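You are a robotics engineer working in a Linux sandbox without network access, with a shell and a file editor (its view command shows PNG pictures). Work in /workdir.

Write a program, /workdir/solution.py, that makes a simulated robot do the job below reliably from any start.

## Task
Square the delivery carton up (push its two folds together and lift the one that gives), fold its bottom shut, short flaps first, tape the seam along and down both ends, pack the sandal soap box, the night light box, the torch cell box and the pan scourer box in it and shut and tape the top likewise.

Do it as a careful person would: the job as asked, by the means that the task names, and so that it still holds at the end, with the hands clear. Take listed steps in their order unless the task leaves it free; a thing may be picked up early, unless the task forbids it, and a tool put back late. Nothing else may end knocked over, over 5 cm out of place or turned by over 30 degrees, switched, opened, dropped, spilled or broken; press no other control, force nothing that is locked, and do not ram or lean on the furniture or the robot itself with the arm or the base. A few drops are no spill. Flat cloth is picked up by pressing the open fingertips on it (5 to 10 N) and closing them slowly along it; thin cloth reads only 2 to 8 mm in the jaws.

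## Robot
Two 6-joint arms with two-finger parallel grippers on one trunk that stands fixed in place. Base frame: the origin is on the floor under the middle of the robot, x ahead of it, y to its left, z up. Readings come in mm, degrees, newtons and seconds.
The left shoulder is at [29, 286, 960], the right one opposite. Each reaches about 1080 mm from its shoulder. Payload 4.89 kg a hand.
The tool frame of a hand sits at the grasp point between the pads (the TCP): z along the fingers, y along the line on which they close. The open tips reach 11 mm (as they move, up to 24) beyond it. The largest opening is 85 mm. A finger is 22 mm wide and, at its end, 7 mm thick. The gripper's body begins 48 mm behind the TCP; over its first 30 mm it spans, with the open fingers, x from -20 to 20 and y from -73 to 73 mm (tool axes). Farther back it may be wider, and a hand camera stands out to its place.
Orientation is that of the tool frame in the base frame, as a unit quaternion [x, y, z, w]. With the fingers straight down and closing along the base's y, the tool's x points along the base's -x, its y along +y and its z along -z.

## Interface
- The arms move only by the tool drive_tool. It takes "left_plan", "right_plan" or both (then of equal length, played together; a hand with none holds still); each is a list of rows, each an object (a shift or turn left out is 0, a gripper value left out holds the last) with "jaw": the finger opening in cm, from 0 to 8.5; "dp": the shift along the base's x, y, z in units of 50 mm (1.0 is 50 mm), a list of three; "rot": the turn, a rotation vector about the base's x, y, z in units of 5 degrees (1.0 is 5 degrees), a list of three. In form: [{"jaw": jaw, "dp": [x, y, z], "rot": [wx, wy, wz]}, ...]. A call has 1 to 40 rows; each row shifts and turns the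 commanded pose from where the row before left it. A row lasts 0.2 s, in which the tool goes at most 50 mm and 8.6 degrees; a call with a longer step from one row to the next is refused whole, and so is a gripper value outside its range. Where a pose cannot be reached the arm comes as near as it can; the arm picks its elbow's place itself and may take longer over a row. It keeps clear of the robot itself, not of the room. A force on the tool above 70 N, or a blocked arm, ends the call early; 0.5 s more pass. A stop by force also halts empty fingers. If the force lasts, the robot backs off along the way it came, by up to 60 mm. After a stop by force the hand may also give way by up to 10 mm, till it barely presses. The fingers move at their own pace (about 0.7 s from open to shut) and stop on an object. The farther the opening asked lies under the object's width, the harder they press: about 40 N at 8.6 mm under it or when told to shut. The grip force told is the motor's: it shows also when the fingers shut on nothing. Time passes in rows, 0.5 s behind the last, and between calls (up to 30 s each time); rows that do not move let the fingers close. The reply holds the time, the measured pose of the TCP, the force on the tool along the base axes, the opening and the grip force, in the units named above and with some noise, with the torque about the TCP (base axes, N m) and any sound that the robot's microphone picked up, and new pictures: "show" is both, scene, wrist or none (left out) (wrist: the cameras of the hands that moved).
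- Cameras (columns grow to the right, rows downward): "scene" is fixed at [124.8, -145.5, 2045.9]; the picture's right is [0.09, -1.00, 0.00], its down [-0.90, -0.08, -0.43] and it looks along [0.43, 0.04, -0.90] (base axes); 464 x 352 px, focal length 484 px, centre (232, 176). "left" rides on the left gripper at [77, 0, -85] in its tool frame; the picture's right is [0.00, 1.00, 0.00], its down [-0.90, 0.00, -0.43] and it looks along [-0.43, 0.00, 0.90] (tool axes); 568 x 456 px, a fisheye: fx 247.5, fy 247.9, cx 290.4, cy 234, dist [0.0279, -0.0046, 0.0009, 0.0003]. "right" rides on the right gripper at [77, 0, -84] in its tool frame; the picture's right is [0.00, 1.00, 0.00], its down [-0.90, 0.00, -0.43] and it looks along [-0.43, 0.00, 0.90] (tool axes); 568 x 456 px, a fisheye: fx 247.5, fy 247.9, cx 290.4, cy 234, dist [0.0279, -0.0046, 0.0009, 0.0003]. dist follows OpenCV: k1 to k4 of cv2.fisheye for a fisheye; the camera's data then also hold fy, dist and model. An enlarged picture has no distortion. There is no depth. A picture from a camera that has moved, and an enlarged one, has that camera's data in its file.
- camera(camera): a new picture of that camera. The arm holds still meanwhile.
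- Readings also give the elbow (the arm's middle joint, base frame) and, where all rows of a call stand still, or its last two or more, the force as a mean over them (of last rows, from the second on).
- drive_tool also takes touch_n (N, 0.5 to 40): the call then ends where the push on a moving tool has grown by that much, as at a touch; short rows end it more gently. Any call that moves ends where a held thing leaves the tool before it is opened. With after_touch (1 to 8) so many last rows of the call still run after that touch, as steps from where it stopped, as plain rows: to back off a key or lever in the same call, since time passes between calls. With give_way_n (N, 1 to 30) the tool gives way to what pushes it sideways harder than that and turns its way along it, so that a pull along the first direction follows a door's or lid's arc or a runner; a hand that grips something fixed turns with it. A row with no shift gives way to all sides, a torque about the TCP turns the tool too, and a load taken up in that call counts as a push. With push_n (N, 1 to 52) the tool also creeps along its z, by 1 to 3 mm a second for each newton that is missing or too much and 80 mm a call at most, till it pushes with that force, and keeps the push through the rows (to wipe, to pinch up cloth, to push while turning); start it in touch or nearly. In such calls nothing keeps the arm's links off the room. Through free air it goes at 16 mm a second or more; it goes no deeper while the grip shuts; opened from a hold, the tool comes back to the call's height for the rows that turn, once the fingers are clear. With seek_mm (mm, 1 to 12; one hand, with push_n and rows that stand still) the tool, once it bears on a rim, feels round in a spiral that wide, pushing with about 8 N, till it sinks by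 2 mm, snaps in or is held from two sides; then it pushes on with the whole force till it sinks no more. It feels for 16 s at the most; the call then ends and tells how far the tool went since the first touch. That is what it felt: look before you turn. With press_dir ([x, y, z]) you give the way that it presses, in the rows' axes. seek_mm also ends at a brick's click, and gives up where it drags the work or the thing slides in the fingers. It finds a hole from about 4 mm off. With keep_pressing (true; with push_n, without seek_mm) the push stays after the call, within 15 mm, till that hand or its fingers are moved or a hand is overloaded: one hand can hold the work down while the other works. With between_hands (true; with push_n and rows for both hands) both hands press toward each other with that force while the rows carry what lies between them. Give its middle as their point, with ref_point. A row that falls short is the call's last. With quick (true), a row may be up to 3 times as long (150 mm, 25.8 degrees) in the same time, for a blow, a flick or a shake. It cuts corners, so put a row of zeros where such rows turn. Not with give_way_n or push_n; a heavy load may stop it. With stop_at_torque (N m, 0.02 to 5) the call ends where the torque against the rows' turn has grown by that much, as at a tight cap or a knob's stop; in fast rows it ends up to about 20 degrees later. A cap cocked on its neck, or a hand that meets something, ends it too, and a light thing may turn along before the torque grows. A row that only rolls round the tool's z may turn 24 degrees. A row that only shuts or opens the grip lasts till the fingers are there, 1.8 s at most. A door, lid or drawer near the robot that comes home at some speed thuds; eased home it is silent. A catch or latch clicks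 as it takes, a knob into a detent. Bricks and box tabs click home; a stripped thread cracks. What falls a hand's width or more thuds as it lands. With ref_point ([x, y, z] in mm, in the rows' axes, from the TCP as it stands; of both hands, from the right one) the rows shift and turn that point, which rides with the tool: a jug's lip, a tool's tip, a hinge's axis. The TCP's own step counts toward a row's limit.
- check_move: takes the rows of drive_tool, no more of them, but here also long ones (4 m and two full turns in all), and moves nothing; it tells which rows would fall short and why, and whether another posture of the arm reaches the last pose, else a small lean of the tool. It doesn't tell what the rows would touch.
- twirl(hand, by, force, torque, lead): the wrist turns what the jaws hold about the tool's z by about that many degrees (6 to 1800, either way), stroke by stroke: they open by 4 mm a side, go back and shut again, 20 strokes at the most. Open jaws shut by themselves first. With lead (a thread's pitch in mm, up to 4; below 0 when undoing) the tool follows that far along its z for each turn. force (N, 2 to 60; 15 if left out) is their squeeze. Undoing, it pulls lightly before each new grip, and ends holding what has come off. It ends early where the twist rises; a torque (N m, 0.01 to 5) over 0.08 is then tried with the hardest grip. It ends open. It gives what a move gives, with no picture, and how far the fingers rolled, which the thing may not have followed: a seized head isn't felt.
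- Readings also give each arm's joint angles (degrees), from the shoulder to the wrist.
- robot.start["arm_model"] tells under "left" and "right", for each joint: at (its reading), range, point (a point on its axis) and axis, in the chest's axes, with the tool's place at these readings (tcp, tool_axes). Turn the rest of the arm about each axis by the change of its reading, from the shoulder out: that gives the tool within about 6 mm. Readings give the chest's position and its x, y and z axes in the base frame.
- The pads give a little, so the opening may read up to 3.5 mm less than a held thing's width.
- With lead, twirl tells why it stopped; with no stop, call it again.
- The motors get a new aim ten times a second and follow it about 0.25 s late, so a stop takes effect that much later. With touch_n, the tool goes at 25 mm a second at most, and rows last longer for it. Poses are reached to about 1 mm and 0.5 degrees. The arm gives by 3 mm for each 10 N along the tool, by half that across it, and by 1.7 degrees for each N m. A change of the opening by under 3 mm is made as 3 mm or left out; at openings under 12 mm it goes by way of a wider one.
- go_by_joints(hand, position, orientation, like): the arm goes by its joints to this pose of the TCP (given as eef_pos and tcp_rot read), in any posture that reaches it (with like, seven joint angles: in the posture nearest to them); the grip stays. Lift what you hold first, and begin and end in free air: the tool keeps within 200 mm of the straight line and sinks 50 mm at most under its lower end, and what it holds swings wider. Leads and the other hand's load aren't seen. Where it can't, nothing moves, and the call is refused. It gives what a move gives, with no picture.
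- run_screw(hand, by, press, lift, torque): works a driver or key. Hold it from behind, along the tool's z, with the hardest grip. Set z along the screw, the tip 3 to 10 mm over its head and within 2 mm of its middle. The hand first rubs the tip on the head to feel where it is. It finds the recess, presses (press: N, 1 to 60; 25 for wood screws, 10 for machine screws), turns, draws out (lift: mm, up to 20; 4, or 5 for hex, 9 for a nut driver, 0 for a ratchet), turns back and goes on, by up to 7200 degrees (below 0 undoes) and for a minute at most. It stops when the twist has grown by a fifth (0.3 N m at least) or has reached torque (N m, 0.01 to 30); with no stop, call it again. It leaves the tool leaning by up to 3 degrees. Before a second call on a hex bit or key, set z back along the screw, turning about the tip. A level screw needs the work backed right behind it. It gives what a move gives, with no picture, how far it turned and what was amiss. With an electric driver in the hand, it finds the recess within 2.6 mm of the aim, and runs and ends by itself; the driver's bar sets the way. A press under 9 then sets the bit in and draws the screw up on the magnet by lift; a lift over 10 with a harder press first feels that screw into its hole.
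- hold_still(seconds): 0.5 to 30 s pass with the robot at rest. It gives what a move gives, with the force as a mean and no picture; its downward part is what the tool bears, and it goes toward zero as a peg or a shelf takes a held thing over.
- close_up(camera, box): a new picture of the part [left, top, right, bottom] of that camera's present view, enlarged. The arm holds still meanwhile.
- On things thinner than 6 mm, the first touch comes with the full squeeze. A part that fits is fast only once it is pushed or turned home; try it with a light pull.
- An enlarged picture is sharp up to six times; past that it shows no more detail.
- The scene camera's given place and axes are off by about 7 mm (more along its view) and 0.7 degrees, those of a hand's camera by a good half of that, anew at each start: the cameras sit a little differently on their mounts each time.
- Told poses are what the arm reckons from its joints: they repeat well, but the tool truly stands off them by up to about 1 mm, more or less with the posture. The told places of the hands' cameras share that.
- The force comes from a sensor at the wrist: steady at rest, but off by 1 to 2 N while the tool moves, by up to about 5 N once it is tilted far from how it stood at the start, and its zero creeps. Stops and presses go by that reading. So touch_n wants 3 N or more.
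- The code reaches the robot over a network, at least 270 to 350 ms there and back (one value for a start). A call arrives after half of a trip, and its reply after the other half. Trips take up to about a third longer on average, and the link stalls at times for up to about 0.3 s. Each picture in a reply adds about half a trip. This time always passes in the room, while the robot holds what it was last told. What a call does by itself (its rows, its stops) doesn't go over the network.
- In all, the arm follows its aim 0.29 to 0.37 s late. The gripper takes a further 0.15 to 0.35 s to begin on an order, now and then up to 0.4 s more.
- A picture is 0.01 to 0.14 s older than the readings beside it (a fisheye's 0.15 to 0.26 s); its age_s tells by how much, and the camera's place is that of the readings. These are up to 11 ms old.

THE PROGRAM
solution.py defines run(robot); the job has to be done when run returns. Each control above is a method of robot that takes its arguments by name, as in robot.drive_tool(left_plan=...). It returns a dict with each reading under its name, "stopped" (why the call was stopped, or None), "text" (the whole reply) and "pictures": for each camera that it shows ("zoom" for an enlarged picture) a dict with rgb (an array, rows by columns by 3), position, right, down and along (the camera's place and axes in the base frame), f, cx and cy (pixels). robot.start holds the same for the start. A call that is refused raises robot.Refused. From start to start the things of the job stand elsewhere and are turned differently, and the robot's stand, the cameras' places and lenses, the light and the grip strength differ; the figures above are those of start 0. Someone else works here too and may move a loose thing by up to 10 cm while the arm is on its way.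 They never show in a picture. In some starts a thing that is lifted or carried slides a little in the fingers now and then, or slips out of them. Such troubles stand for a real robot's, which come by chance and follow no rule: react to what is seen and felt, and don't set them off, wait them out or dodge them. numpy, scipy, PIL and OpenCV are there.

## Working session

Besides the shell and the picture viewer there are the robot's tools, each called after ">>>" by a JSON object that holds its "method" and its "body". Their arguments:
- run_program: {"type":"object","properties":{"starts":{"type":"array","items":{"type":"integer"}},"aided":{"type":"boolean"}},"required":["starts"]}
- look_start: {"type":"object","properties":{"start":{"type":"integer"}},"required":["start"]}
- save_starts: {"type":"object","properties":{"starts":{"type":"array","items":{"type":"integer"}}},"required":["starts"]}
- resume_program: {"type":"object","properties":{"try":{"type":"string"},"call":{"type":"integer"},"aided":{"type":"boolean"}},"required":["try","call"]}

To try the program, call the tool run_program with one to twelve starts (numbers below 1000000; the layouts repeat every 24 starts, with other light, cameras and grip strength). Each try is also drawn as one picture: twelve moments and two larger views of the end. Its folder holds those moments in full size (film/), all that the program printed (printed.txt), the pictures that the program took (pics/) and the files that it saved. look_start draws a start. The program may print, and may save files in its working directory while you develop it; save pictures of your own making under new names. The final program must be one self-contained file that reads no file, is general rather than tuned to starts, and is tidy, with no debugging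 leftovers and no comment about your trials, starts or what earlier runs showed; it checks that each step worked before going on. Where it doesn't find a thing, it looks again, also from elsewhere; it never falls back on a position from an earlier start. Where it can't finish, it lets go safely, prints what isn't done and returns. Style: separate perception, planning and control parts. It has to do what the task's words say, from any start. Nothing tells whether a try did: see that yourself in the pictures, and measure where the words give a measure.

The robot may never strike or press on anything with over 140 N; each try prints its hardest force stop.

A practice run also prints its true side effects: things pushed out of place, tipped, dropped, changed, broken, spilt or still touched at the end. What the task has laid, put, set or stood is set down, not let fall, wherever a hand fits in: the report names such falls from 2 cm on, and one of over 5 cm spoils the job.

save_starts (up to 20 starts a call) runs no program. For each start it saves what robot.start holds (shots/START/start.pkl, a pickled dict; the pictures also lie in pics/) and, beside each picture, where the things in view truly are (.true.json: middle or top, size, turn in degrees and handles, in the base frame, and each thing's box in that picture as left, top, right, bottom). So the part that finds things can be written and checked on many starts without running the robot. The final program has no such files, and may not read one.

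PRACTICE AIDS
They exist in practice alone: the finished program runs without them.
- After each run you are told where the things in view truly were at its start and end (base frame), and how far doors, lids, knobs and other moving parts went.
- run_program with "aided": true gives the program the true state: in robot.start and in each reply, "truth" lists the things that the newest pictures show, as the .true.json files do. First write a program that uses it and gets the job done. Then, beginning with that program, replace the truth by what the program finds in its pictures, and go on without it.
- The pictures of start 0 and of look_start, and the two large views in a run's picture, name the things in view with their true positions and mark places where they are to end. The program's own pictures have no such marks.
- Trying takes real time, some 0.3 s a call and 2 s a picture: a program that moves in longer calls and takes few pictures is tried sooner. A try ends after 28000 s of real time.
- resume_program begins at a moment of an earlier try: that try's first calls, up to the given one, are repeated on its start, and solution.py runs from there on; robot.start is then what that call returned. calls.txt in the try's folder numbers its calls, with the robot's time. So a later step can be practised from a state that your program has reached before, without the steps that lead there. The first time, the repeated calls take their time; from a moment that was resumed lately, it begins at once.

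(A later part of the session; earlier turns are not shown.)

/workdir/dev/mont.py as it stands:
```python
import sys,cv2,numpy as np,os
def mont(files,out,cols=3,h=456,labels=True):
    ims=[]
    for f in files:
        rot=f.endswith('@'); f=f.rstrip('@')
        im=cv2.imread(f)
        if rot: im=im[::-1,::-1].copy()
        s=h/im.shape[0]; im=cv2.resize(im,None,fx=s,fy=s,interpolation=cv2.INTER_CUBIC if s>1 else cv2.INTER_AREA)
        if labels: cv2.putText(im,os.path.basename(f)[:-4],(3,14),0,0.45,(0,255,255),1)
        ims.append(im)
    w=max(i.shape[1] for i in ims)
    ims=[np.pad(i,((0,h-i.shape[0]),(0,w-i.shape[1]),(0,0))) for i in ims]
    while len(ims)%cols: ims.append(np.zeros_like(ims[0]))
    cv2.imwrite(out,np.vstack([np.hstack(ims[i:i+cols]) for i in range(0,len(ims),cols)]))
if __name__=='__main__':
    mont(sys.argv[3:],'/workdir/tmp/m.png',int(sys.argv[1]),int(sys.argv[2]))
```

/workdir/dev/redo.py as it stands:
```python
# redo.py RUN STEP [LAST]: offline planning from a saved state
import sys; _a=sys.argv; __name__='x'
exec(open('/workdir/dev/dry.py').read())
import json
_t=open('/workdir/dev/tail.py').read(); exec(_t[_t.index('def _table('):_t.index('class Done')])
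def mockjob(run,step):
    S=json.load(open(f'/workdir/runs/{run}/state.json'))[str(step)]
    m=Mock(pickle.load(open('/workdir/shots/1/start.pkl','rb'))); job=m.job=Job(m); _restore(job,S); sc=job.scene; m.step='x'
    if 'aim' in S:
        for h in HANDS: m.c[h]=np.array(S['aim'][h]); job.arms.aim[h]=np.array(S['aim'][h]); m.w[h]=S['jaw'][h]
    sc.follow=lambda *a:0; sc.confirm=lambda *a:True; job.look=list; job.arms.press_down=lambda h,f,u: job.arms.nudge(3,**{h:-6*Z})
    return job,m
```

```bash
cd /workdir && wc -l src/* && cat src/45_scene.py
```

```text
    18 src/00_head.py
    91 src/10_geometry.py
   111 src/20_robot.py
   100 src/30_shapes.py
   302 src/40_vision.py
   239 src/45_scene.py
   443 src/50_manoeuvres.py
   220 src/55_planner.py
   160 src/60_control.py
   768 src/70_job.py
  2452 total
# ======================================================================================
# Perception: the things on the table
# ======================================================================================
GOOD_SHARE, FAIR_SHARE, POOR_SHARE = 0.75, 0.6, 0.4  # of a thing's outline that is met in the pictures
UNMOVED = 8.0  # a thing that seems to have moved less has not moved


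class Thing:
    """What is believed of a thing: its place, its form (such as flap angles) and its looks."""

    def __init__(self, name, parts=(), size=50, bulk=None, period=180):
        self.name, self.size, self.bulk, self.period = name, size, bulk, period
        self.place, self.views = None, []
        self.become(parts)

    def become(self, parts, form=(), play=(), others=()):
        """`parts` pairs materials with shapes (solids, or functions of the form).

        `play` is the form's spread; `others` are forms that the thing may have taken instead.
        """
        self.parts, self.form, self.play, self.others = parts, np.array(form, float), np.array(play, float), list(others)
        self.views = []

    def looks(self, form=None):
        form = self.form if form is None else form
        return [(material, shape(*form) if callable(shape) else shape) for material, shape in self.parts]

    def solids(self):
        return self.bulk or self.looks()[0][1]


class Box(Thing):
    """`goods` has its size as it lies: flat, or rolled onto its side."""
    rolls = (0, 90)

    def __init__(self, goods):
        super().__init__(goods.name)
        self.material = goods
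        self.lie(0)

    def lie(self, roll):
        length, *section = self.material.size
        width, height = section[::-1] if roll else section
        self.roll, self.goods = roll, self.material._replace(size=(length, width, height))
        self.balls = np.array([(x * (length - section[0]) / 2, 0, height / 2, 0.62 * section[0]) for x in (-1, 0, 1)])
        self.become([(self.material, goods_shape(self.goods))])


class Gun(Thing):
    rolls = tuple(GUN_AXES)

    def __init__(self):
        super().__init__("tape gun", size=200, period=360)
        self.lie(0)

    def lie(self, roll):
        pose = GUN_AXES[roll] @ turn(roll * X) @ np.linalg.inv(GUN_AXES[0])
        self.roll, self.bulk = roll, [apply(pose, solid) for solid in GUN_BULK]
        self.balls = np.column_stack([apply(pose, GUN_BALLS[:, :3]), GUN_BALLS[:, 3]])
        self.become([(material, [apply(pose, solid) for solid in solids]) for material, solids in (ROLLED_GUN_LOOKS if roll else GUN_LOOKS)])


class Scene:
    """The table and the things on it."""

    def __init__(self):
        self.height = None
        self.carton = Thing("carton", [("card", tube_shape(FLAT))], 200)
        self.gun = Gun()
        self.tray = Thing("tray", [("tray", TRAY)], 200)
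        self.leaflet = Thing("leaflet", bulk=LEAFLET)
        self.table = Thing("table", bulk=WALL_AND_SHELF)
        self.boxes = [Box(goods) for goods in GOODS]

    def things(self):
        things = (self.carton, self.gun, self.tray, self.leaflet, self.table, *self.boxes)
        return [thing for thing in things if thing.place is not None]

    def pose(self, thing):
        return planar(thing.place, self.height)

    def way_to(self, thing, place):
        """A place as a pose in a thing's frame."""
        return np.linalg.inv(self.pose(thing)) @ planar(place, self.height)

    def room_on_table(self, points):
        pose = self.pose(self.table)
        return (TABLE_HALF - abs((points - pose[:3, 3]) @ pose[:3, :2])).min(-1)

    def _fit(self, thing, views, place, form, calibrate=False):
        parts = [(material, placed(shape, self.height)) for material, shape in thing.parts]
        return fit(views, parts, np.r_[place, form], np.r_[25, 25, 12, thing.play], calibrate=calibrate)

    def _search(self, thing, views, form, centre, reach, yaws, calibrate=False):
        """The best fit that begins from a search; each quarter of the yaws gets its own."""
        step = 12 if thing.parts[0][0] in ("card", "tray") else 8
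        marks, results = silhouette(thing.looks(form), step), []
        for sector in np.array_split(yaws, max(1, len(yaws) // 7)):
            place, score = search(views, marks, self.height, centre, reach, sector, step)
            results.append((score, search(views, marks, self.height, place[:2], step, place[2] + np.arange(-9, 10, 3), step / 3)))
        results.sort(key=lambda entry: -entry[1][1])
        fits = [self._fit(thing, views, place, form, calibrate) for _, (place, _) in results[:1 if calibrate else 3]]
        return max(fits, key=lambda result: result.share)

    def _locate(self, thing, views):
        """The best fit near where a thing was, and how far its rim would have moved."""
        result = self._fit(thing, views, thing.place, thing.form)
        for form in [thing.form] + thing.others:
            if result.share < GOOD_SHARE:
                elsewhere = self._search(thing, views, form, thing.place[:2], 132, thing.place[2] + np.arange(-48, 49, 12))
                result = elsewhere if elsewhere.share > result.share + 0.08 else result
        change = result.values[:3] - thing.place
        return result, np.linalg.norm(change[:2]) + thing.size / 130 * abs(change[2])

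    def _adopt(self, thing, result, views):
        if result.share >= POOR_SHARE:
            thing.place, thing.form, thing.views = result.values[:3], result.values[3:], views
        return result.share >= POOR_SHARE

    def discover(self, thing, views, calibrate=False):
        """Look for a thing anywhere on the table, or a box anywhere about the tray."""
        chart = plan_view(views, thing.parts[0][0], self.height + 15) * (self.room_on_table(MAP) > -20)
        if thing in self.boxes and self.tray.place is not None:
            chart *= ramp(np.linalg.norm(MAP[..., :2] - self.tray.place[:2], axis=-1), 350, 140) * (self.room_on_table(MAP) > 15)
        yaws = np.arange(0, thing.period, 12) + (0 if thing.place is None else thing.place[2] - thing.period / 2)
        return self._adopt(thing, self._search(thing, views, thing.form, densest(chart, thing.size), 40 + thing.size / 2, yaws, calibrate), [])

    def spot_gun(self, views):
        """Note roughly where the gun has tumbled to."""
        self.gun.place[:2] = densest(plan_view(views, "red", self.height + 30) * (self.room_on_table(MAP) > -20), 100)

    def rediscover(self, thing, views):
        """Look all round the spot where a thing has fallen; it may have rolled over."""
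        former, results = thing.roll, {}
        for roll in thing.rolls:
            thing.lie(roll)
            results[roll] = self._search(thing, views, thing.form, thing.place[:2], 240, np.arange(0, thing.period, 12))
        roll = max(results, key=lambda roll: results[roll].share + 0.1 * (roll == 0))
        found = results[roll].share > FAIR_SHARE - 0.1 * (thing is self.gun)
        thing.lie(roll if found else former)
        return found and self._adopt(thing, results[roll], views)

    def over_carton(self, thing):
        return (abs(self.way_to(self.carton, thing.place)[:2, 3]) < [HALF_LENGTH, HALF_WIDTH + 15]).all()

    def follow(self, thing, views):
        """Find a thing near where it was. Returns how far it has moved, or None if it is not seen."""
        result, shifted = self._locate(thing, views)
        return shifted if self._adopt(thing, result, views) else None

    def confirm(self, thing, views):
        """How far close views show a thing off where it was seen last, or None if they leave that in doubt."""
        result, shifted = self._locate(thing, views)
        if shifted > UNMOVED:
            in_full_view = thing in self.boxes and result.share >= GOOD_SHARE
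            return shifted if in_full_view and self._adopt(thing, result, views) else None
        if result.share < POOR_SHARE:
            return None
        views = thing.views[:4] + views
        return shifted if self._adopt(thing, self._fit(thing, views, thing.place, thing.form), views) else None

    def glance(self, things, views):
        """Take note of those things that the views plainly show elsewhere. Returns whether there are any."""
        gone = [thing for thing in things if self._fit(thing, views, thing.place, thing.form).share < POOR_SHARE]
        found = [(thing, *self._locate(thing, views)) for thing in gone]
        return any([self._adopt(thing, result, []) for thing, result, shifted in found
                    if shifted > 2 * UNMOVED and result.share > FAIR_SHARE and result.spread[:2].max() < 1.5])

    def survey(self, views):
        """Find the table and all things, and learn the cameras' errors from the flat carton. Returns what is missing."""
        learn_table_hue(views)
        self.height = table_height_by_sight(views)
        self.table.place = table_place(views, self.height)
        if not self.discover(self.carton, views, calibrate=True):
            return [self.carton]
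        self._find_slots(views)
        result = fit(views, [("card", lambda values: placed(tube_shape(FLAT), values[3])(values[:3]))],
                     np.r_[self.carton.place, self.height], [25, 25, 12, 15], calibrate=True)
        self.carton.place, self.height = result.values[:3], result.values[3]
        self.table.place = table_place(views, self.height)
        missing = [thing for thing in (self.tray, self.gun, *self.boxes) if not self.discover(thing, views)]
        place, score = search(views, leaflet_marks, self.height, self.table.place[:2], 400, np.arange(-170, -9, 10), 16)
        if score < 0.4:
            return missing + [self.leaflet]
        self.leaflet.place, _ = search(views, leaflet_marks, self.height, place[:2], 20, place[2] + np.arange(-8, 9, 2), 4)
        return missing

    def correct_height(self, height, views):
        """Fit the survey anew to the table's height as it was felt."""
        self.height = height
        for thing in (self.carton, self.tray, self.gun, *self.boxes):
            self._adopt(thing, self._fit(thing, views, thing.place, thing.form, calibrate=thing is self.carton), [])

    def _find_slots(self, views):
        """The flat carton's outline is the same when turned round; the slots between its upper flaps are not."""
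        def darkness(place):
            slot, beside = (apply(planar(place, self.height), grid(xs, (-105, -90, -75, 75, 90, 105), [10]))
                            for xs in ((37, 40, 43), (26, 54)))
            return sum(lookup(view.light, view.project(beside)).mean() - lookup(view.light, view.project(slot)).mean()
                       for view in views)

        place = self.carton.place
        best = max((place, place + 180 * Z + 2 * FLAT_MIDDLE * heading(place[2])), key=darkness)
        self.carton.place = np.array([*best[:2], wrap(best[2])])


def gun_in_hand(views, tool, grip):
    """The tool's pose in the frame of the gun that it holds, or None. `grip` is how it was seen last."""
    def regrip(values):
        return grip @ shift(values[:3]) @ turn(values[3:])

    parts = [("red", lambda values: [apply(tool @ np.linalg.inv(regrip(values)), solid) for solid in GUN_RED])]
    for slide, pivot in itertools.product((0, 15, -15), (0, -12, 12)):
        result = fit(views, parts, np.array([slide, 0, 0, 0, pivot, 0]), [6, 1, 6, 0.7, 4, 0.7], reaches=(14, 12, 8, 5, 3, 3))
        if result.share > POOR_SHARE:
            return regrip(result.values)
    return None


def untaped(views, frame, rim):
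    """The stretches of the seam and the end walls on which no view shows a band unlike the card beside it."""
    end, top = HALF_LENGTH + CARD / 2, rim + CARD / 2
    stretches = {"the seam": (grid(np.arange(-100, 101, 20), [0], [top]), Z),
                 "the left end": (grid([-end], [0], top - np.array([10, 22, 34])), -X),
                 "the right end": (grid([end], [0], top - np.array([10, 22, 34])), X)}
    bare = []
    for name, (points, normal) in stretches.items():
        contrasts = []
        for view in views:
            if unit(view.pose()[:3, 3] - apply(frame, points).mean(0)) @ frame[:3, :3] @ normal > 0.1:
                pixels = view.project(apply(frame, points[:, None] + Y * column([-10, 10, -42, 42])))
                colours = np.stack([lookup(np.ascontiguousarray(layer), pixels)
                                    for layer in (*np.moveaxis(view.hue, -1, 0), 0.3 * np.log(view.light + 0.02))], -1)
                contrasts.append(np.linalg.norm(colours[:, :2] - colours[:, 2:], axis=-1))
        if contrasts and (np.max(contrasts, axis=0).min(-1) < 0.06).mean() > 0.15:
            bare.append(name)
    return bare
```

```bash
cd /workdir && cat src/40_vision.py && cat src/30_shapes.py
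```

```text
# ======================================================================================
# Perception: cameras, colours, and the fit of a shape's outline to pictures
# ======================================================================================
def ramp(value, low, high):
    return np.clip((value - low) / (high - low), 0, 1).astype(np.float32)


def lookup(image, pixels):
    """The image's values at pixels [..., 2], 0 outside of it."""
    flat = np.clip(pixels.reshape(-1, 2), -9, 9999).astype(np.float32)
    padded = np.vstack([flat, np.zeros((-len(flat) % 1024, 2), np.float32)]).reshape(-1, 1024, 2)
    return cv2.remap(image, padded, None, cv2.INTER_LINEAR).ravel()[:len(flat)].reshape(pixels.shape[:-1])


class Camera:
    """What is learnt about one camera: its mount's error and the table's hue in its pictures."""

    def __init__(self):
        self.mount = np.zeros(6)
        self.table_hue = np.zeros(2)


class View:
    """One picture with its geometry and its maps of how much each pixel looks like a material."""

    def __init__(self, picture, camera):
        self.data, self.camera = picture, camera
        self.told = pose_of(picture["position"], np.array(picture["right"]), picture["along"])
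        rgb = cv2.GaussianBlur(np.asarray(picture["rgb"], np.float32), (0, 0), 0.6)
        self.hue = -np.diff(np.log(rgb + 6), axis=-1)
        self.light = rgb.mean(-1) / np.percentile(rgb.mean(-1), 92)
        self.clipped = rgb.max(-1) > 250
        self.maps = {}

    def pose(self, mount=None):
        mount = self.camera.mount if mount is None else mount
        return self.told @ shift(mount[:3]) @ turn(mount[3:])

    def project(self, points, mount=None):
        pose, data = self.pose(mount), self.data
        pose = pose.astype(points.dtype)
        x, y, z = np.moveaxis((points - pose[:3, 3]) @ pose[:3, :3], -1, 0)
        if data.get("model") == "fisheye":
            off_axis = np.hypot(x, y) + 1e-9
            angle = np.arctan2(off_axis, z)
            (k1, k2, k3, k4), square = map(float, data["dist"]), angle ** 2
            scale = angle * (1 + square * (k1 + square * (k2 + square * (k3 + square * k4)))) / off_axis
        else:
            scale = 1 / np.maximum(z, 1e-3)
        return np.stack([data["cx"] + data["f"] * x * scale, data["cy"] + data.get("fy", data["f"]) * y * scale], -1)

    def likeness(self, material):
        if material not in self.maps:
            self.maps[material] = self._classify(material)
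        return self.maps[material]

    def _classify(self, material):
        red, yellow = np.moveaxis(self.hue - self.camera.table_hue, -1, 0)
        warm, light = red + yellow, self.light
        if isinstance(material, Goods):
            distance = np.hypot(red - material.hue[0], yellow - material.hue[1])
            own = ramp(distance, 0.42, 0.25)
            if material is TORCH_CELLS:
                own = ramp(distance, 0.25, 0.12) * ramp(light, 0.55, 0.4)
            if material is SOAP:
                own = np.maximum(own, ramp(red - yellow, 0.06, 0.16) * ramp(warm, 0, 0.12) * ramp(red, 0.7, 0.55))
            own = own * ramp(light, 0.04, 0.08)
            close_by = ramp(cv2.GaussianBlur(own, (0, 0), 4), 0.03, 0.1)
            stripe = ramp(light, 0.45, 0.6) * (1 - self.likeness("tray")) * (1 - self.likeness("table"))
            return np.maximum(own, close_by * stripe * (1 - self.likeness("card") * (material is not TORCH_CELLS)))
        rules = {
            "seen": lambda: np.maximum(ramp(light, 0.25, 0.36), ramp(np.hypot(red + 0.03, yellow + 0.11), 0.14, 0.24)),
            "above fingers": lambda: np.maximum(self.likeness("seen"), ramp(light, 0.03, 0.06) * self._upper_half()),
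            "card": lambda: ramp(warm, 0.05, 0.25) * ramp(abs(red - 0.4 * warm), 0.25, 0.15),
            "red": lambda: ramp(red - 0.3 * yellow, 0.25, 0.65) * ramp(yellow, -0.35, -0.25),
            "roll": lambda: np.maximum(ramp(warm, 0.3, 0.6) * ramp(yellow, -0.35, -0.25), self.likeness("red")),
            "tray": lambda: ramp(warm, -0.3, -0.55) * ramp(yellow, -0.05, -0.2),
            "table": lambda: (np.maximum(ramp(abs(warm - 0.01), 0.11, 0.06), self.clipped * ramp(warm, -0.13, -0.09))
                              * ramp(abs(red), 0.12, 0.08) * ramp(light, 0.3, 0.45)),
            "paper": lambda: np.maximum(ramp(warm, -0.04, -0.1), self.clipped) * ramp(light, 0.45, 0.6),
            "print": lambda: ramp(warm, -0.06, 0.06),
        }
        return rules[material]().astype(np.float32)

    def known(self, material):
        """Where a pixel tells something: the robot's dark parts hide all but dark goods."""
        if material == "table":
            return self.likeness("seen") * np.where(self.clipped, np.float32(0.2), np.float32(1))
        return self.likeness("above fingers" if material is TORCH_CELLS else "seen")

    def _upper_half(self):
        rows = np.arange(len(self.light))[:, None]
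        return (rows < self.data["cy"] + 15) | (self.data.get("model") != "fisheye")


def learn_table_hue(views):
    """The table is the largest bright, faintly warm surface in a camera's first pictures."""
    for camera in {view.camera for view in views}:
        hues = np.vstack([v.hue[(v.light > 0.6) & ~v.clipped] for v in views if v.camera is camera])
        warm = hues.sum(1)
        centres = np.arange(0.06, 0.3, 0.01)
        best = centres[np.argmax([(abs(warm - c) < 0.025).sum() for c in centres])]
        camera.table_hue = np.median(hues[abs(warm - best) < 0.03], axis=0)


def outline(view, solids, spacing):
    """Samples on the solids' common outline: weights of the corners, and directions along and out."""
    corners = np.vstack(solids)
    eye = view.pose()[:3, 3]
    gaze = pose_of(eye, X + 0.3 * Y, corners.mean(0) - eye)

    def flatten(points):
        local = (points - eye) @ gaze[:3, :3]
        return 300 * local[..., :2] / np.maximum(local[..., 2:], 5)

    weights, tangents, outwards, hulls, first = [], [], [], [], 0
    for solid in solids:
        hull = first + cv2.convexHull(flatten(solid).astype(np.float32), returnPoints=False).ravel()
        hulls.append(flatten(corners[hull]))
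        for a, b in zip(hull, np.roll(hull, -1)):
            count = max(1, int(np.linalg.norm(corners[b] - corners[a]) / spacing))
            t = (np.arange(count) + 0.5) / count
            block = np.zeros((count, len(corners)))
            block[:, a], block[:, b] = 1 - t, t
            out = unit(np.cross(corners[b] - corners[a], corners[a] - eye))
            weights.append(block)
            tangents += [unit(corners[b] - corners[a])] * count
            outwards += [out * np.sign(out @ (corners[a] - solid.mean(0)))] * count
        first += len(solid)
    weights, tangents, outwards = np.vstack(weights), np.array(tangents), np.array(outwards)
    beside = flatten(weights @ corners + 0.8 * outwards)
    free = np.ones(len(weights), bool)
    for hull in hulls:
        edges, offsets = np.roll(hull, -1, 0) - hull, beside[:, None] - hull
        side = edges[:, 0] * offsets[..., 1] - edges[:, 1] * offsets[..., 0]
        free &= (side > 0).any(1) & (side < 0).any(1)
    return weights[free], tangents[free], outwards[free]


def silhouette(parts, rim):
    """Marks for `search`: the material lies just inside of each part's outline and not just outside."""
    def marks(view, pose):
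        found = []
        for material, solids in parts:
            solids = [apply(pose, solid) for solid in solids]
            corners = np.vstack(solids)
            weights, _, out = outline(view, solids, np.ptp(corners, axis=0).max() / 12)
            found += [(weights @ corners - 0.8 * rim * out, material, 1), (weights @ corners + rim * out, material, -1)]
            if len(parts) == 1:
                found.append(((weights @ corners + corners.mean(0)) / 2, material, 0.5))
        return found
    return marks


def leaflet_marks(_, pose):
    """The leaflet has two rows of four brown drawings on white paper, and table before it."""
    columns = np.array([-146, -48, 51, 149])
    drawings = leaflet_face(np.r_[columns - 18, columns + 18], (0.2, 0.28, 0.62, 0.72))
    paper = np.vstack([leaflet_face(np.arange(-195, 196, 30), (0.06, 0.4)), leaflet_face((-202, 202), (0.2, 0.3, 0.6, 0.7))])
    before = grid(np.arange(-195, 196, 30), [-112], [0])
    return [(apply(pose, drawings), "print", 1), (apply(pose, paper), "paper", 1), (apply(pose, before), "paper", -0.5)]


def search(views, marks, height, centre, reach, yaws, step):
    """The place, within `reach` of `centre`, at which the marks fall best on their materials."""
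    steps = np.arange(-reach, reach + 1, step)
    offsets = grid(steps, steps, [0])
    scores = np.zeros((len(yaws), len(offsets)))
    for (k, yaw), view in itertools.product(enumerate(yaws), views):
        for points, material, weight in marks(view, planar([*centre, yaw], height)):
            pixels = view.project((points + offsets[:, None]).astype(np.float32))
            votes = (lookup(view.likeness(material), pixels) - 0.5) * lookup(view.known(material), pixels)
            scores[k] += weight * votes.mean(1) / len(views)
    k, best = np.unravel_index(scores.argmax(), scores.shape)
    return np.array([*(offsets[best, :2] + centre), yaws[k]]), scores.max()


def find_edges(view, material, points, tangents, outwards, reach):
    """For outline samples: the material's nearest edge pixel, its weighted normal, whether found, whether in sight."""
    pixels = view.project(points)
    normals = unit(view.project(points + tangents) - pixels)[:, ::-1] * [1, -1]
    per_mm = dot(view.project(points + outwards) - pixels, normals)
    normals, per_mm = normals * np.sign(per_mm)[:, None], abs(per_mm)
    limit = np.clip(reach * per_mm, 2, 20)
    steps = np.arange(-limit.max() - 3, limit.max() + 3.1, 0.5)
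    line = pixels[:, None] + steps[:, None] * normals[:, None]
    along = normals[:, None, ::-1] * [1, -1]
    profile = sum(lookup(view.likeness(material), line + k * along) for k in (-1, 0, 1)) / 3
    drop = cv2.filter2D(profile, -1, np.array([[1, 1, 1, 1, 0, -1, -1, -1, -1]]) / 4, borderType=cv2.BORDER_REPLICATE)
    known = cv2.erode(lookup(view.known(material), line), np.ones((1, 13)))
    merit = drop * (known > 0.3) * (abs(steps) <= limit[:, None]) * (1 - 0.3 * (steps / limit[:, None]) ** 2)
    best = merit.argmax(1)
    near = (abs(steps - steps[best, None]) <= 1) * np.maximum(drop, 1e-6) ** 2
    offset = (near * steps).sum(1) / near.sum(1)
    visible = known[:, np.argmin(abs(steps))] > 0.3
    return pixels + offset[:, None] * normals, normals / np.hypot(1, per_mm)[:, None], merit.max(1) > 0.3, visible


Fit = namedtuple("Fit", "values share spread")


def fit(views, parts, start, sigma, reaches=(12, 8, 5, 3, 3), calibrate=False):
    """Refine a shape's values so that its outline lies on the edges in the views.

    `parts` is a list of (material, function from the values to solids); `sigma` says how far the
    values may stray from `start`. With `calibrate` the cameras' mounts are fitted too. Returns the
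    values, the share of the visible outline that was met in the better views, and the values' spread.
    """
    cameras = list(dict.fromkeys(view.camera for view in views)) if calibrate else []
    count = len(start)
    prior = np.r_[start, np.zeros(6 * len(cameras))]
    sigma = np.r_[sigma, [3, 3, 4, 0.4, 0.4, 0.4] * len(cameras)]
    values = np.concatenate([start] + [camera.mount for camera in cameras]).astype(float)
    for reach in reaches:
        marks, visible = [], dict.fromkeys(views, 0)
        for (k, (material, shape)), view in itertools.product(enumerate(parts), views):
            solids = shape(values[:count])
            weights, tangents, outwards = outline(view, solids, 7)
            edge, normal, found, seen = find_edges(view, material, weights @ np.vstack(solids), tangents, outwards, reach)
            marks.append((k, view, weights[found], edge[found], normal[found]))
            visible[view] += (seen | found).sum()

        def residuals(trial):
            corners = [np.vstack(shape(trial[:count])) for _, shape in parts]
            mounts = dict(zip(cameras, trial[count:].reshape(-1, 6)))
            return np.concatenate([dot(view.project(weights @ corners[k], mounts.get(view.camera)) - edge, normal)
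                                   for k, view, weights, edge, normal in marks])

        miss = residuals(values)
        slope = np.column_stack([(residuals(values + step) - miss) / 0.05 for step in 0.05 * np.eye(len(values))])
        change = np.zeros(len(values))
        for _ in range(4):
            trust = 0.25 / (1 + ((miss + slope @ change) / (0.4 + 0.15 * reach)) ** 2)
            information = slope.T @ (trust[:, None] * slope) + np.diag(1 / sigma ** 2)
            change = np.linalg.solve(information, (prior - values) / sigma ** 2 - slope.T @ (trust * miss))
        values = values + change
        for camera, mount in zip(cameras, values[count:].reshape(-1, 6)):
            camera.mount = mount
    sources = np.array([view for _, view, weights, _, _ in marks for _ in weights])
    met = Counter(sources[abs(miss + slope @ change) < 1.5])
    telling = sorted(views, key=lambda view: -met[view])[:max(2, (len(views) + 1) // 2)]
    share = sum(met[view] for view in telling) / max(sum(visible[view] for view in telling), 20)
    return Fit(values[:count], share, np.sqrt(np.diag(np.linalg.inv(information)))[:count])


def placed(shape, height):
    """A function from (x, y, yaw, further values of the shape) to its solids in the base frame."""
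    def solids(values):
        pose = planar(values[:3], height)
        return [apply(pose, solid) for solid in (shape(*values[3:]) if callable(shape) else shape)]
    return solids


# The table as a map of cells, seen from above.
CELL = 8.0
MAP = np.stack(np.meshgrid(np.arange(150, 1300, CELL), np.arange(-1000, 800, CELL), 0, indexing="ij"), -1)[:, :, 0]


def plan_views(views, material, height):
    """For each view, the material's map on a level plane, and where that view tells something."""
    pixels = [view.project(MAP + height * Z) for view in views]
    return (np.array([lookup(view.likeness(material), p) for view, p in zip(views, pixels)]),
            np.array([lookup(view.known(material), p) for view, p in zip(views, pixels)]))


def plan_view(views, material, height):
    like, known = plan_views(views, material, height)
    return (like * known).sum(0) / (known.sum(0) + 0.5)


def densest(chart, size):
    """The middle of the patch of this size that holds the most of a map."""
    blurred = cv2.GaussianBlur(chart.astype(np.float32), (0, 0), size / 3 / CELL)
    return MAP[np.unravel_index(blurred.argmax(), blurred.shape)][:2]


def table_height_by_sight(views):
    """The height at which the views agree best on where card lies."""
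    def agreement(height):
        like, known = plan_views(views, "card", height)
        both = (like * known).sum(0) ** 2 - ((like * known) ** 2).sum(0)
        return both.sum() / ((like * known * (known.sum(0) - known)).sum() + 1)
    return max(np.arange(600.0, 900, 10), key=agreement) - 10


def table_place(views, height):
    """The place, with x away from the robot, at which the table's top covers the most of its colour."""
    like, known = plan_views(views, "table", height)
    chart = (((like - 0.4) * known).sum(0) / (known.sum(0) + 0.5)).astype(np.float32)
    steps = np.arange(-1000, 1000, CELL)
    cells, found = np.stack(np.meshgrid(steps, steps, 0, indexing="ij"), -1)[:, :, 0], []
    for yaw in range(-60, 61):
        points = apply(planar([*MAP.mean((0, 1))[:2], yaw], 0), cells)
        turned = lookup(chart, (points - MAP[0, 0])[..., 1::-1] / CELL)
        covered = cv2.blur(turned, tuple(int(half / CELL) * 2 + 1 for half in TABLE_HALF[::-1]), borderType=cv2.BORDER_CONSTANT)
        found.append((covered.max(), *points[np.unravel_index(covered.argmax(), covered.shape)][:2], yaw))
    score, *place = max(found)
    if score < 0:
        raise Failed("the table is not in sight")
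    return np.array(place)


# ======================================================================================
# The things' shapes: lists of convex solids, in frames that lie on the table
# ======================================================================================
# The carton's frame has x along the seam. Its walls' mid-planes are at +-HALF_LENGTH, +-HALF_WIDTH.
HALF_LENGTH, HALF_WIDTH, HALF_WALL, FLAP, CARD = 112.0, 76.5, 51.0, 75.0, 3.4
RIM_ON_FLAPS = 2 * HALF_WALL + FLAP
RIM_ON_BOTTOM = 2 * HALF_WALL + CARD / 2
LYING, ON_FLAPS, ON_BOTTOM = 78.0, RIM_ON_FLAPS - HALF_WALL, RIM_ON_BOTTOM - HALF_WALL  # heights of the walls' middle
SHORT_DROP = 4.0  # the short flaps hinge this much nearer to the walls' middle than the long ones
FLAT, STILL_FLAT = 2.0, 15.0  # the short walls' angle as delivered, and up to which it counts as that
FLAT_MIDDLE = 75.0  # the flat carton's frame is under its lower long wall; its middle lies here

Goods = namedtuple("Goods", "name size hue")
SOAP = Goods("sandal soap box", (85, 52, 32), (0.27, 0.55))
NIGHT_LIGHT = Goods("night light box", (118, 42, 36), (0.44, -0.46))
TORCH_CELLS = Goods("torch cell box", (104, 52, 28), (-0.11, -0.10))
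SCOURER = Goods("pan scourer box", (95, 50, 38), (-0.67, 0.31))
GOODS = (TORCH_CELLS, SOAP, NIGHT_LIGHT, SCOURER)
TRAY_FLOOR = 4.0

# The gun's frame lies under its handle, with x toward the nose and z up as it lies on its side.
GUN_HEIGHT, GUN_WEIGHT = 29.0, 3.7
GUN_ROLLER = np.array([234.0, -35.0, 27.5])
ROLLER_RADIUS = 12.0


def cuboid(xs, ys, zs):
    return grid(xs, ys, zs)


def disc(x, y, radius, zs):
    rim = heading(np.arange(0, 360, 18)) * radius + [x, y, 0]
    return np.vstack([rim + z * Z for z in zs])


def panel(start, end, across):
    """A piece of card between two points, reaching `across` (a vector) to both sides."""
    face = unit(np.cross(np.subtract(end, start), across)) * CARD / 2
    return np.array([np.add(p, a * across + b * face) for p in (start, end) for a in (-1, 1) for b in (-1, 1)])


def tube_shape(angle):
    """The carton with all flaps straight, lying on a long wall, its short walls at `angle`."""
    opened = min(1.0, sind(angle) * 2)
    half, lift = 110 + 2 * opened, Z * 2 * (1 - opened)
    rise = (150 + 3 * opened) * (X * cosd(angle) + Z * sind(angle)) + 2 * lift
    a, b = Z * CARD / 2 - half * X, Z * CARD / 2 + half * X
    solids = []
    for start, end, drop in ((a, b, 0), (a + rise, b + rise, 0),
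                             (a + lift, a + rise, SHORT_DROP), (b, b + rise - lift, SHORT_DROP)):
        inset = unit(end - start) * (3.5 + 1.8 * opened)
        solids += [panel(start, end, HALF_WALL * Y), panel(start + inset, end - inset, (HALF_WALL + FLAP - drop) * Y)]
    return solids


def standing_shape(rim, short_a, short_b, long_a, long_b):
    """The carton upright, its four upper flaps folded inward by these angles."""
    u, v, foot = HALF_LENGTH + CARD / 2, HALF_WIDTH + CARD / 2, rim - 2 * HALF_WALL
    flap_u, flap_v = HALF_LENGTH - 5.3, HALF_WIDTH - 5.3
    solids = [cuboid((-u, u), (-v, v), (foot, rim)), cuboid((-flap_u, flap_u), (-v, v), (0, foot + 1)),
              cuboid((-u, u), (-flap_v, flap_v), (SHORT_DROP, foot + 5))]
    for inward, angle in ((X, short_a), (-X, short_b), (Y, long_a), (-Y, long_b)):
        is_short = inward[0] != 0
        hinge = -inward * [HALF_LENGTH, HALF_WIDTH, 0] + Z * (rim - SHORT_DROP * is_short)
        across = np.cross(Z, inward) * (flap_v if is_short else flap_u)
        solids.append(panel(hinge, hinge + FLAP * (Z * cosd(angle) + inward * sind(angle)), across))
    return solids


def lying_shape(open_side):
    """The carton on a long wall with one end shut, the open end toward y * open_side."""
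    pose = shift(Z * (HALF_WIDTH + CARD / 2)) @ turn(-90 * open_side * X) @ shift(-Z * (RIM_ON_BOTTOM - HALF_WALL))
    return [apply(pose, solid) for solid in standing_shape(RIM_ON_BOTTOM, 0, 0, 0, 0)]


def goods_shape(goods):
    length, width, height = goods.size
    return [cuboid((-length / 2, length / 2), (-width / 2, width / 2), (TRAY_FLOOR, TRAY_FLOOR + height))]


def leaflet_face(across, up):
    """Points on the leaflet's leaning face: `across` in mm, `up` as a share of its height."""
    return np.array([(x, -96 + 151 * t, 265 * t) for x in across for t in up])


# The table, and in its frame the wall behind it with the shelf.
TABLE_HALF = np.array([350.0, 600.0])
WALL_AND_SHELF = [cuboid((360, 650), (-1500, 1500), (-700, 1500)), cuboid((130, 650), (-750, 750), (640, 1500))]
TRAY = [cuboid((-80, 80), (-160, 160), (0, 14))]
LEAFLET = [np.vstack([cuboid((-210, 210), (-96, 96), (0,)), leaflet_face((-210, 210), (1,)),
                      cuboid((-210, 210), (96,), (265,))])]
GUN_HANDLE, TAPE_ROLL = cuboid((-56, 69.5), (-8.8, 8.8), (16, 42)), disc(130.4, 25.8, 52, (4, 54))
GUN_RED = [GUN_HANDLE, disc(130.4, 25.8, 36.8, (52.4, 54.4))]
GUN_LOOKS = [("red", GUN_RED), ("roll", [TAPE_ROLL] + GUN_RED)]
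# After a fall it may lie rolled about its handle, by one of these angles, so that its plate hides most of the roll.
ROLLED_GUN_LOOKS = [("red", [GUN_HANDLE]), ("roll", [TAPE_ROLL[TAPE_ROLL[:, 1] > 35], GUN_HANDLE])]
GUN_AXES = {roll: shift(height * Z) @ turn(-pitch * Y)
            for roll, height, pitch in ((0, GUN_HEIGHT, 0), (90, 18, 9), (180, 21.5, 3), (270, 32, 21))}
GUN_BALLS = np.array([(-40, 0, 29, 20), (0, 0, 29, 20), (60, 0, 29, 20), (130, 26, 29, 59), (185, -12, 27, 36), (228, -32, 27, 31)], float)
GUN_BULK = [cuboid((-58, 80), (-12, 12), (0, 46)), cuboid((76, 184), (-30, 79), (0, 58)), cuboid((180, 247), (-48, 20), (0, 55))]
```

```bash
cd /workdir && P=runs/060_start84/pics && python3 dev/mont.py 3 400 $P/000_scene.png $P/014_scene.png $P/004_left.png $P/005_right.png $P/007_left.png $P/009_right.png && cat dev/rv.py
```

```text
# run views: V=rviews(run); V[call] -> View (call numbers as in log.txt)
import sys; __name__='x'
exec(open('/workdir/dev/redo.py').read())
exec(open('/workdir/dev/plan.py').read().split('\n',2)[2])
import os
def rviews(run):
    S=json.load(open(f'/workdir/runs/{run}/state.json')); S=S[max(S,key=int)]
    cams={k:Camera() for k in S['cams']}
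    for k,(m,h) in S['cams'].items(): cams[k].mount,cams[k].table_hue=np.array(m),np.array(h)
    calls=[int(l.split()[0]) for l in open(f'/workdir/runs/{run}/log.txt') if re.match(r'  \d+ cam ',l)]
    files=[f for f in sorted(glob.glob(f'/workdir/runs/{run}/pics/*.png')) if not os.path.basename(f).startswith('000')]
    files=files[len(files)-len(calls):]
    class L(dict):
        def __missing__(s,c): f=files[calls.index(c)]; s[c]=View(pic(f),cams[f[:-4].split('_')[-1]]); return s[c]
    v=L(); v.calls=calls; return v
def logcalls(run,pat):
    "camera calls that precede log lines matching pat"
    out=[];cur=[];prev=False
    for l in open(f'/workdir/runs/{run}/log.txt'):
        if re.match(r'  \d+ cam ',l): cur=(cur if prev else [])+[int(l.split()[0])]; prev=True
        else:
            prev=False
            if re.search(pat,l): out.append((cur,l))
    return out
def nums(s): return np.array([float(x) for x in re.findall(r'-?\d+\.?\d*',s)])
def gray(a): return cv2.resize(cv2.cvtColor((a*255).astype(np.uint8),cv2.COLOR_GRAY2BGR),None,fx=2,fy=2)
def toolof(v): return v.told@np.linalg.inv(pose_of([77,0,-84.5],Y,[-0.43,0,0.9]))
```

View /workdir/tmp/m.png

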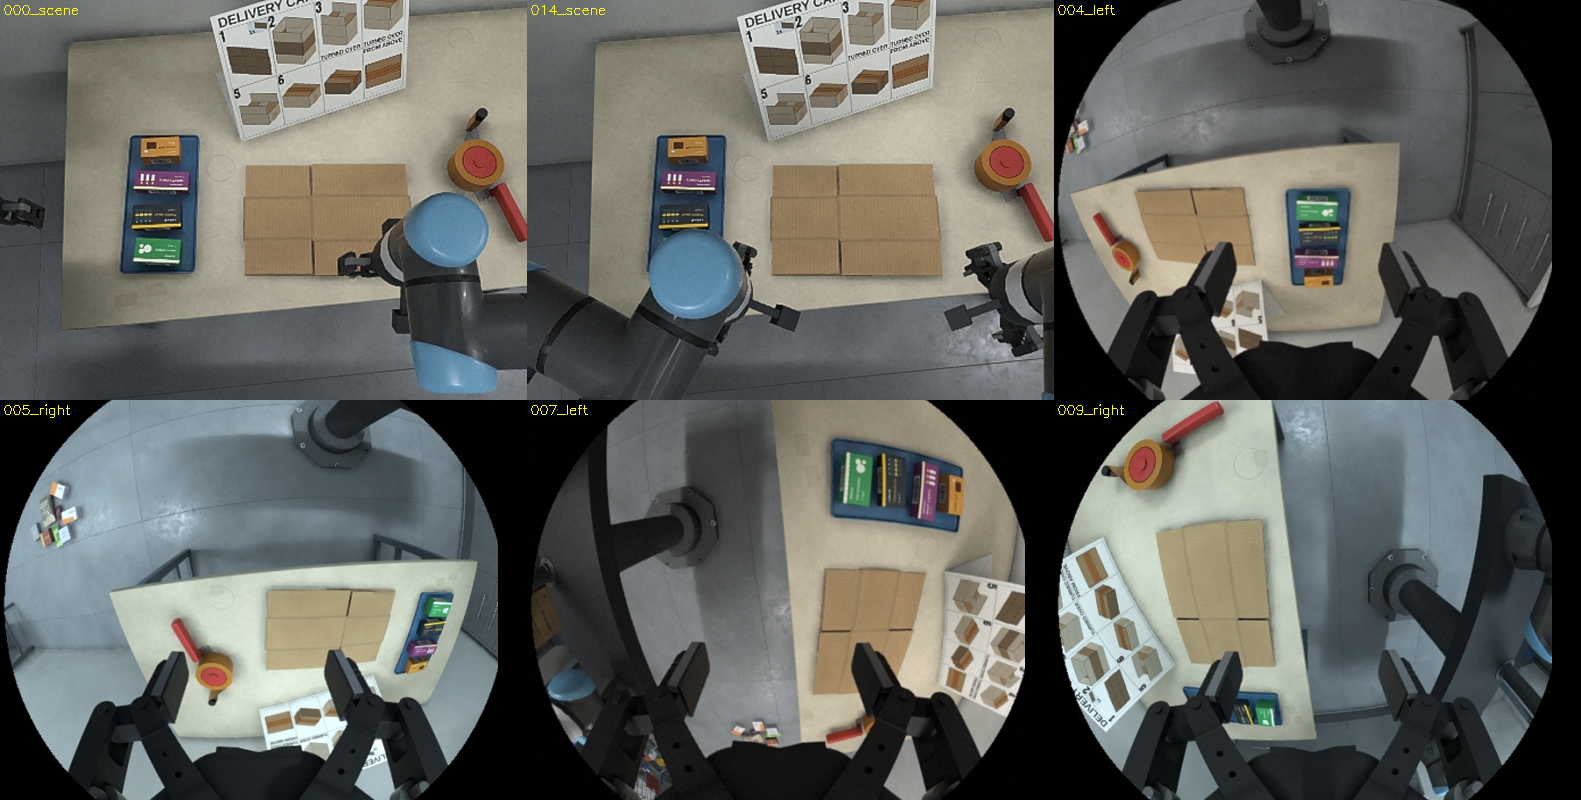

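```bash
cd /workdir && cat dev/redo.py && cat dev/plan.py && cat runs/060_start84/state.json | head -c 1500
```

```text
# redo.py RUN STEP [LAST]: offline planning from a saved state
import sys; _a=sys.argv; __name__='x'
exec(open('/workdir/dev/dry.py').read())
import json
_t=open('/workdir/dev/tail.py').read(); exec(_t[_t.index('def _table('):_t.index('class Done')])
def mockjob(run,step):
    S=json.load(open(f'/workdir/runs/{run}/state.json'))[str(step)]
    m=Mock(pickle.load(open('/workdir/shots/1/start.pkl','rb'))); job=m.job=Job(m); _restore(job,S); sc=job.scene; m.step='x'
    if 'aim' in S:
        for h in HANDS: m.c[h]=np.array(S['aim'][h]); job.arms.aim[h]=np.array(S['aim'][h]); m.w[h]=S['jaw'][h]
    sc.follow=lambda *a:0; sc.confirm=lambda *a:True; job.look=list; job.arms.press_down=lambda h,f,u: job.arms.nudge(3,**{h:-6*Z})
    return job,m
# plan.py N.. : top views of layouts
exec(open('/workdir/dev/lib.py').read())
def scene_of(i):
    table,places=pickle.load(open(f'/workdir/tmp/layout{i}.pkl','rb')); sc=Scene(); sc.height=740
    sc.table.place=_table(table)
    for x,p in zip([sc.carton,sc.gun,sc.tray,sc.leaflet]+sc.boxes,places): x.place=np.array(p,float)
    return sc
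def top(sc,label='',k=.25):
    im=np.full((int(1350*k),int(1800*k),3),255,np.uint8); P=lambda p:np.c_[(800-p[:,1])*k,(1350-p[:,0])*k].astype(np.int32)
    T,h=sc.pose(sc.table),TABLE_HALF; cv2.polylines(im,[cv2.convexHull(P(apply(T,grid((-h[0],h[0]),(-h[1],h[1]),[0]))))],1,(150,150,150))
    for t in sc.things():
        for s in t.solids(): cv2.polylines(im,[cv2.convexHull(P(apply(sc.pose(t),s)))],1,(0,0,200) if t is sc.carton else (200,0,0))
    for y in(420,-420): cv2.circle(im,tuple(P(np.array([[60,y]]))[0].tolist()),8,(0,0,0))
    cv2.putText(im,str(label),(5,20),0,.6,(0,0,0)); return im
if __name__=='__main__' and sys.argv[0].endswith('plan.py'): show([top(scene_of(int(i)),i) for i in sys.argv[1:]],3)
def why(space,man,frame):
    out={}
    def note(k,v):
        if v<out.get(k,(99,))[0]: out[k]=(round(float(v)),name)
    last={}
    for name,ph in man.phases.items():
        n=max(map(len,ph.values())); B={}
        for h in man.jaws:
            P=ph[h] if h in ph else last[h][None]; last[h]=P[-1]; P=P[np.minimum(np.arange(n),len(P)-1)]
            b=B[h]=arm_body(h,frame@P,man.jaws[h],man.loads.get(h)); r=b.radii+np.pad(LINK_BULGES,(0,len(b.radii)-len(LINK_BULGES)))
            note(h[0]+'room',b.room.min()); note(h[0]+'low',(b.centres[...,2]-r-740)[...,:FINGERS.start].min()); note(h[0]+'own',space.handled.gap(b.centres[...,ARM,:],r[ARM]).min())
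            for t in space.scene.things():
                if t is not space.scene.carton: note(h[0]+':'+t.name[:7],Obstacles([apply(space.scene.pose(t),s) for s in t.solids()]).gap(b.centres,r).min())
        if len(B)==2: note('arms',arms_gap(*B.values(),man.slack).min())
    if man.swept is not None: note('swept',space.others.gap(apply(frame,man.swept))+10)
    return {k:v for k,v in out.items() if v[0]<15}
{"0": {"order": 2, "call": 0, "height": null, "table": null, "kind": "flat", "things": [[null, [], []], [null, [], []], [null, [], []], [null, [], []], [null, [], []], [null, [], []], [null, [], []], [null, [], []]], "cams": {"left": [[0.0, 0.0, 0.0, 0.0, 0.0, 0.0], [0.0, 0.0]], "right": [[0.0, 0.0, 0.0, 0.0, 0.0, 0.0], [0.0, 0.0]], "scene": [[0.0, 0.0, 0.0, 0.0, 0.0, 0.0], [0.0, 0.0]]}, "jaw": {"left": 85.0, "right": 85.0}, "aim": {"left": [[-1.0, 0.0, 0.0, 707.0], [0.0, 1.0, 0.0, 324.0], [0.0, 0.0, -1.0, 1035.9], [0.0, 0.0, 0.0, 1.0]], "right": [[-0.9999920000400002, 0.003999980000100001, 3.999980000100001e-06, 631.9], [0.003999980000100001, 0.9999900000500002, 0.0019999900000500005, -265.6], [3.999980000100001e-06, 0.0019999900000500005, -0.9999980000100004, 1034.6], [0.0, 0.0, 0.0, 1.0]]}, "reserved": {}, "home": null, "attrs": {"failures": 0, "middle": 78.0, "bend": 0, "strip_laid": false}}}
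```

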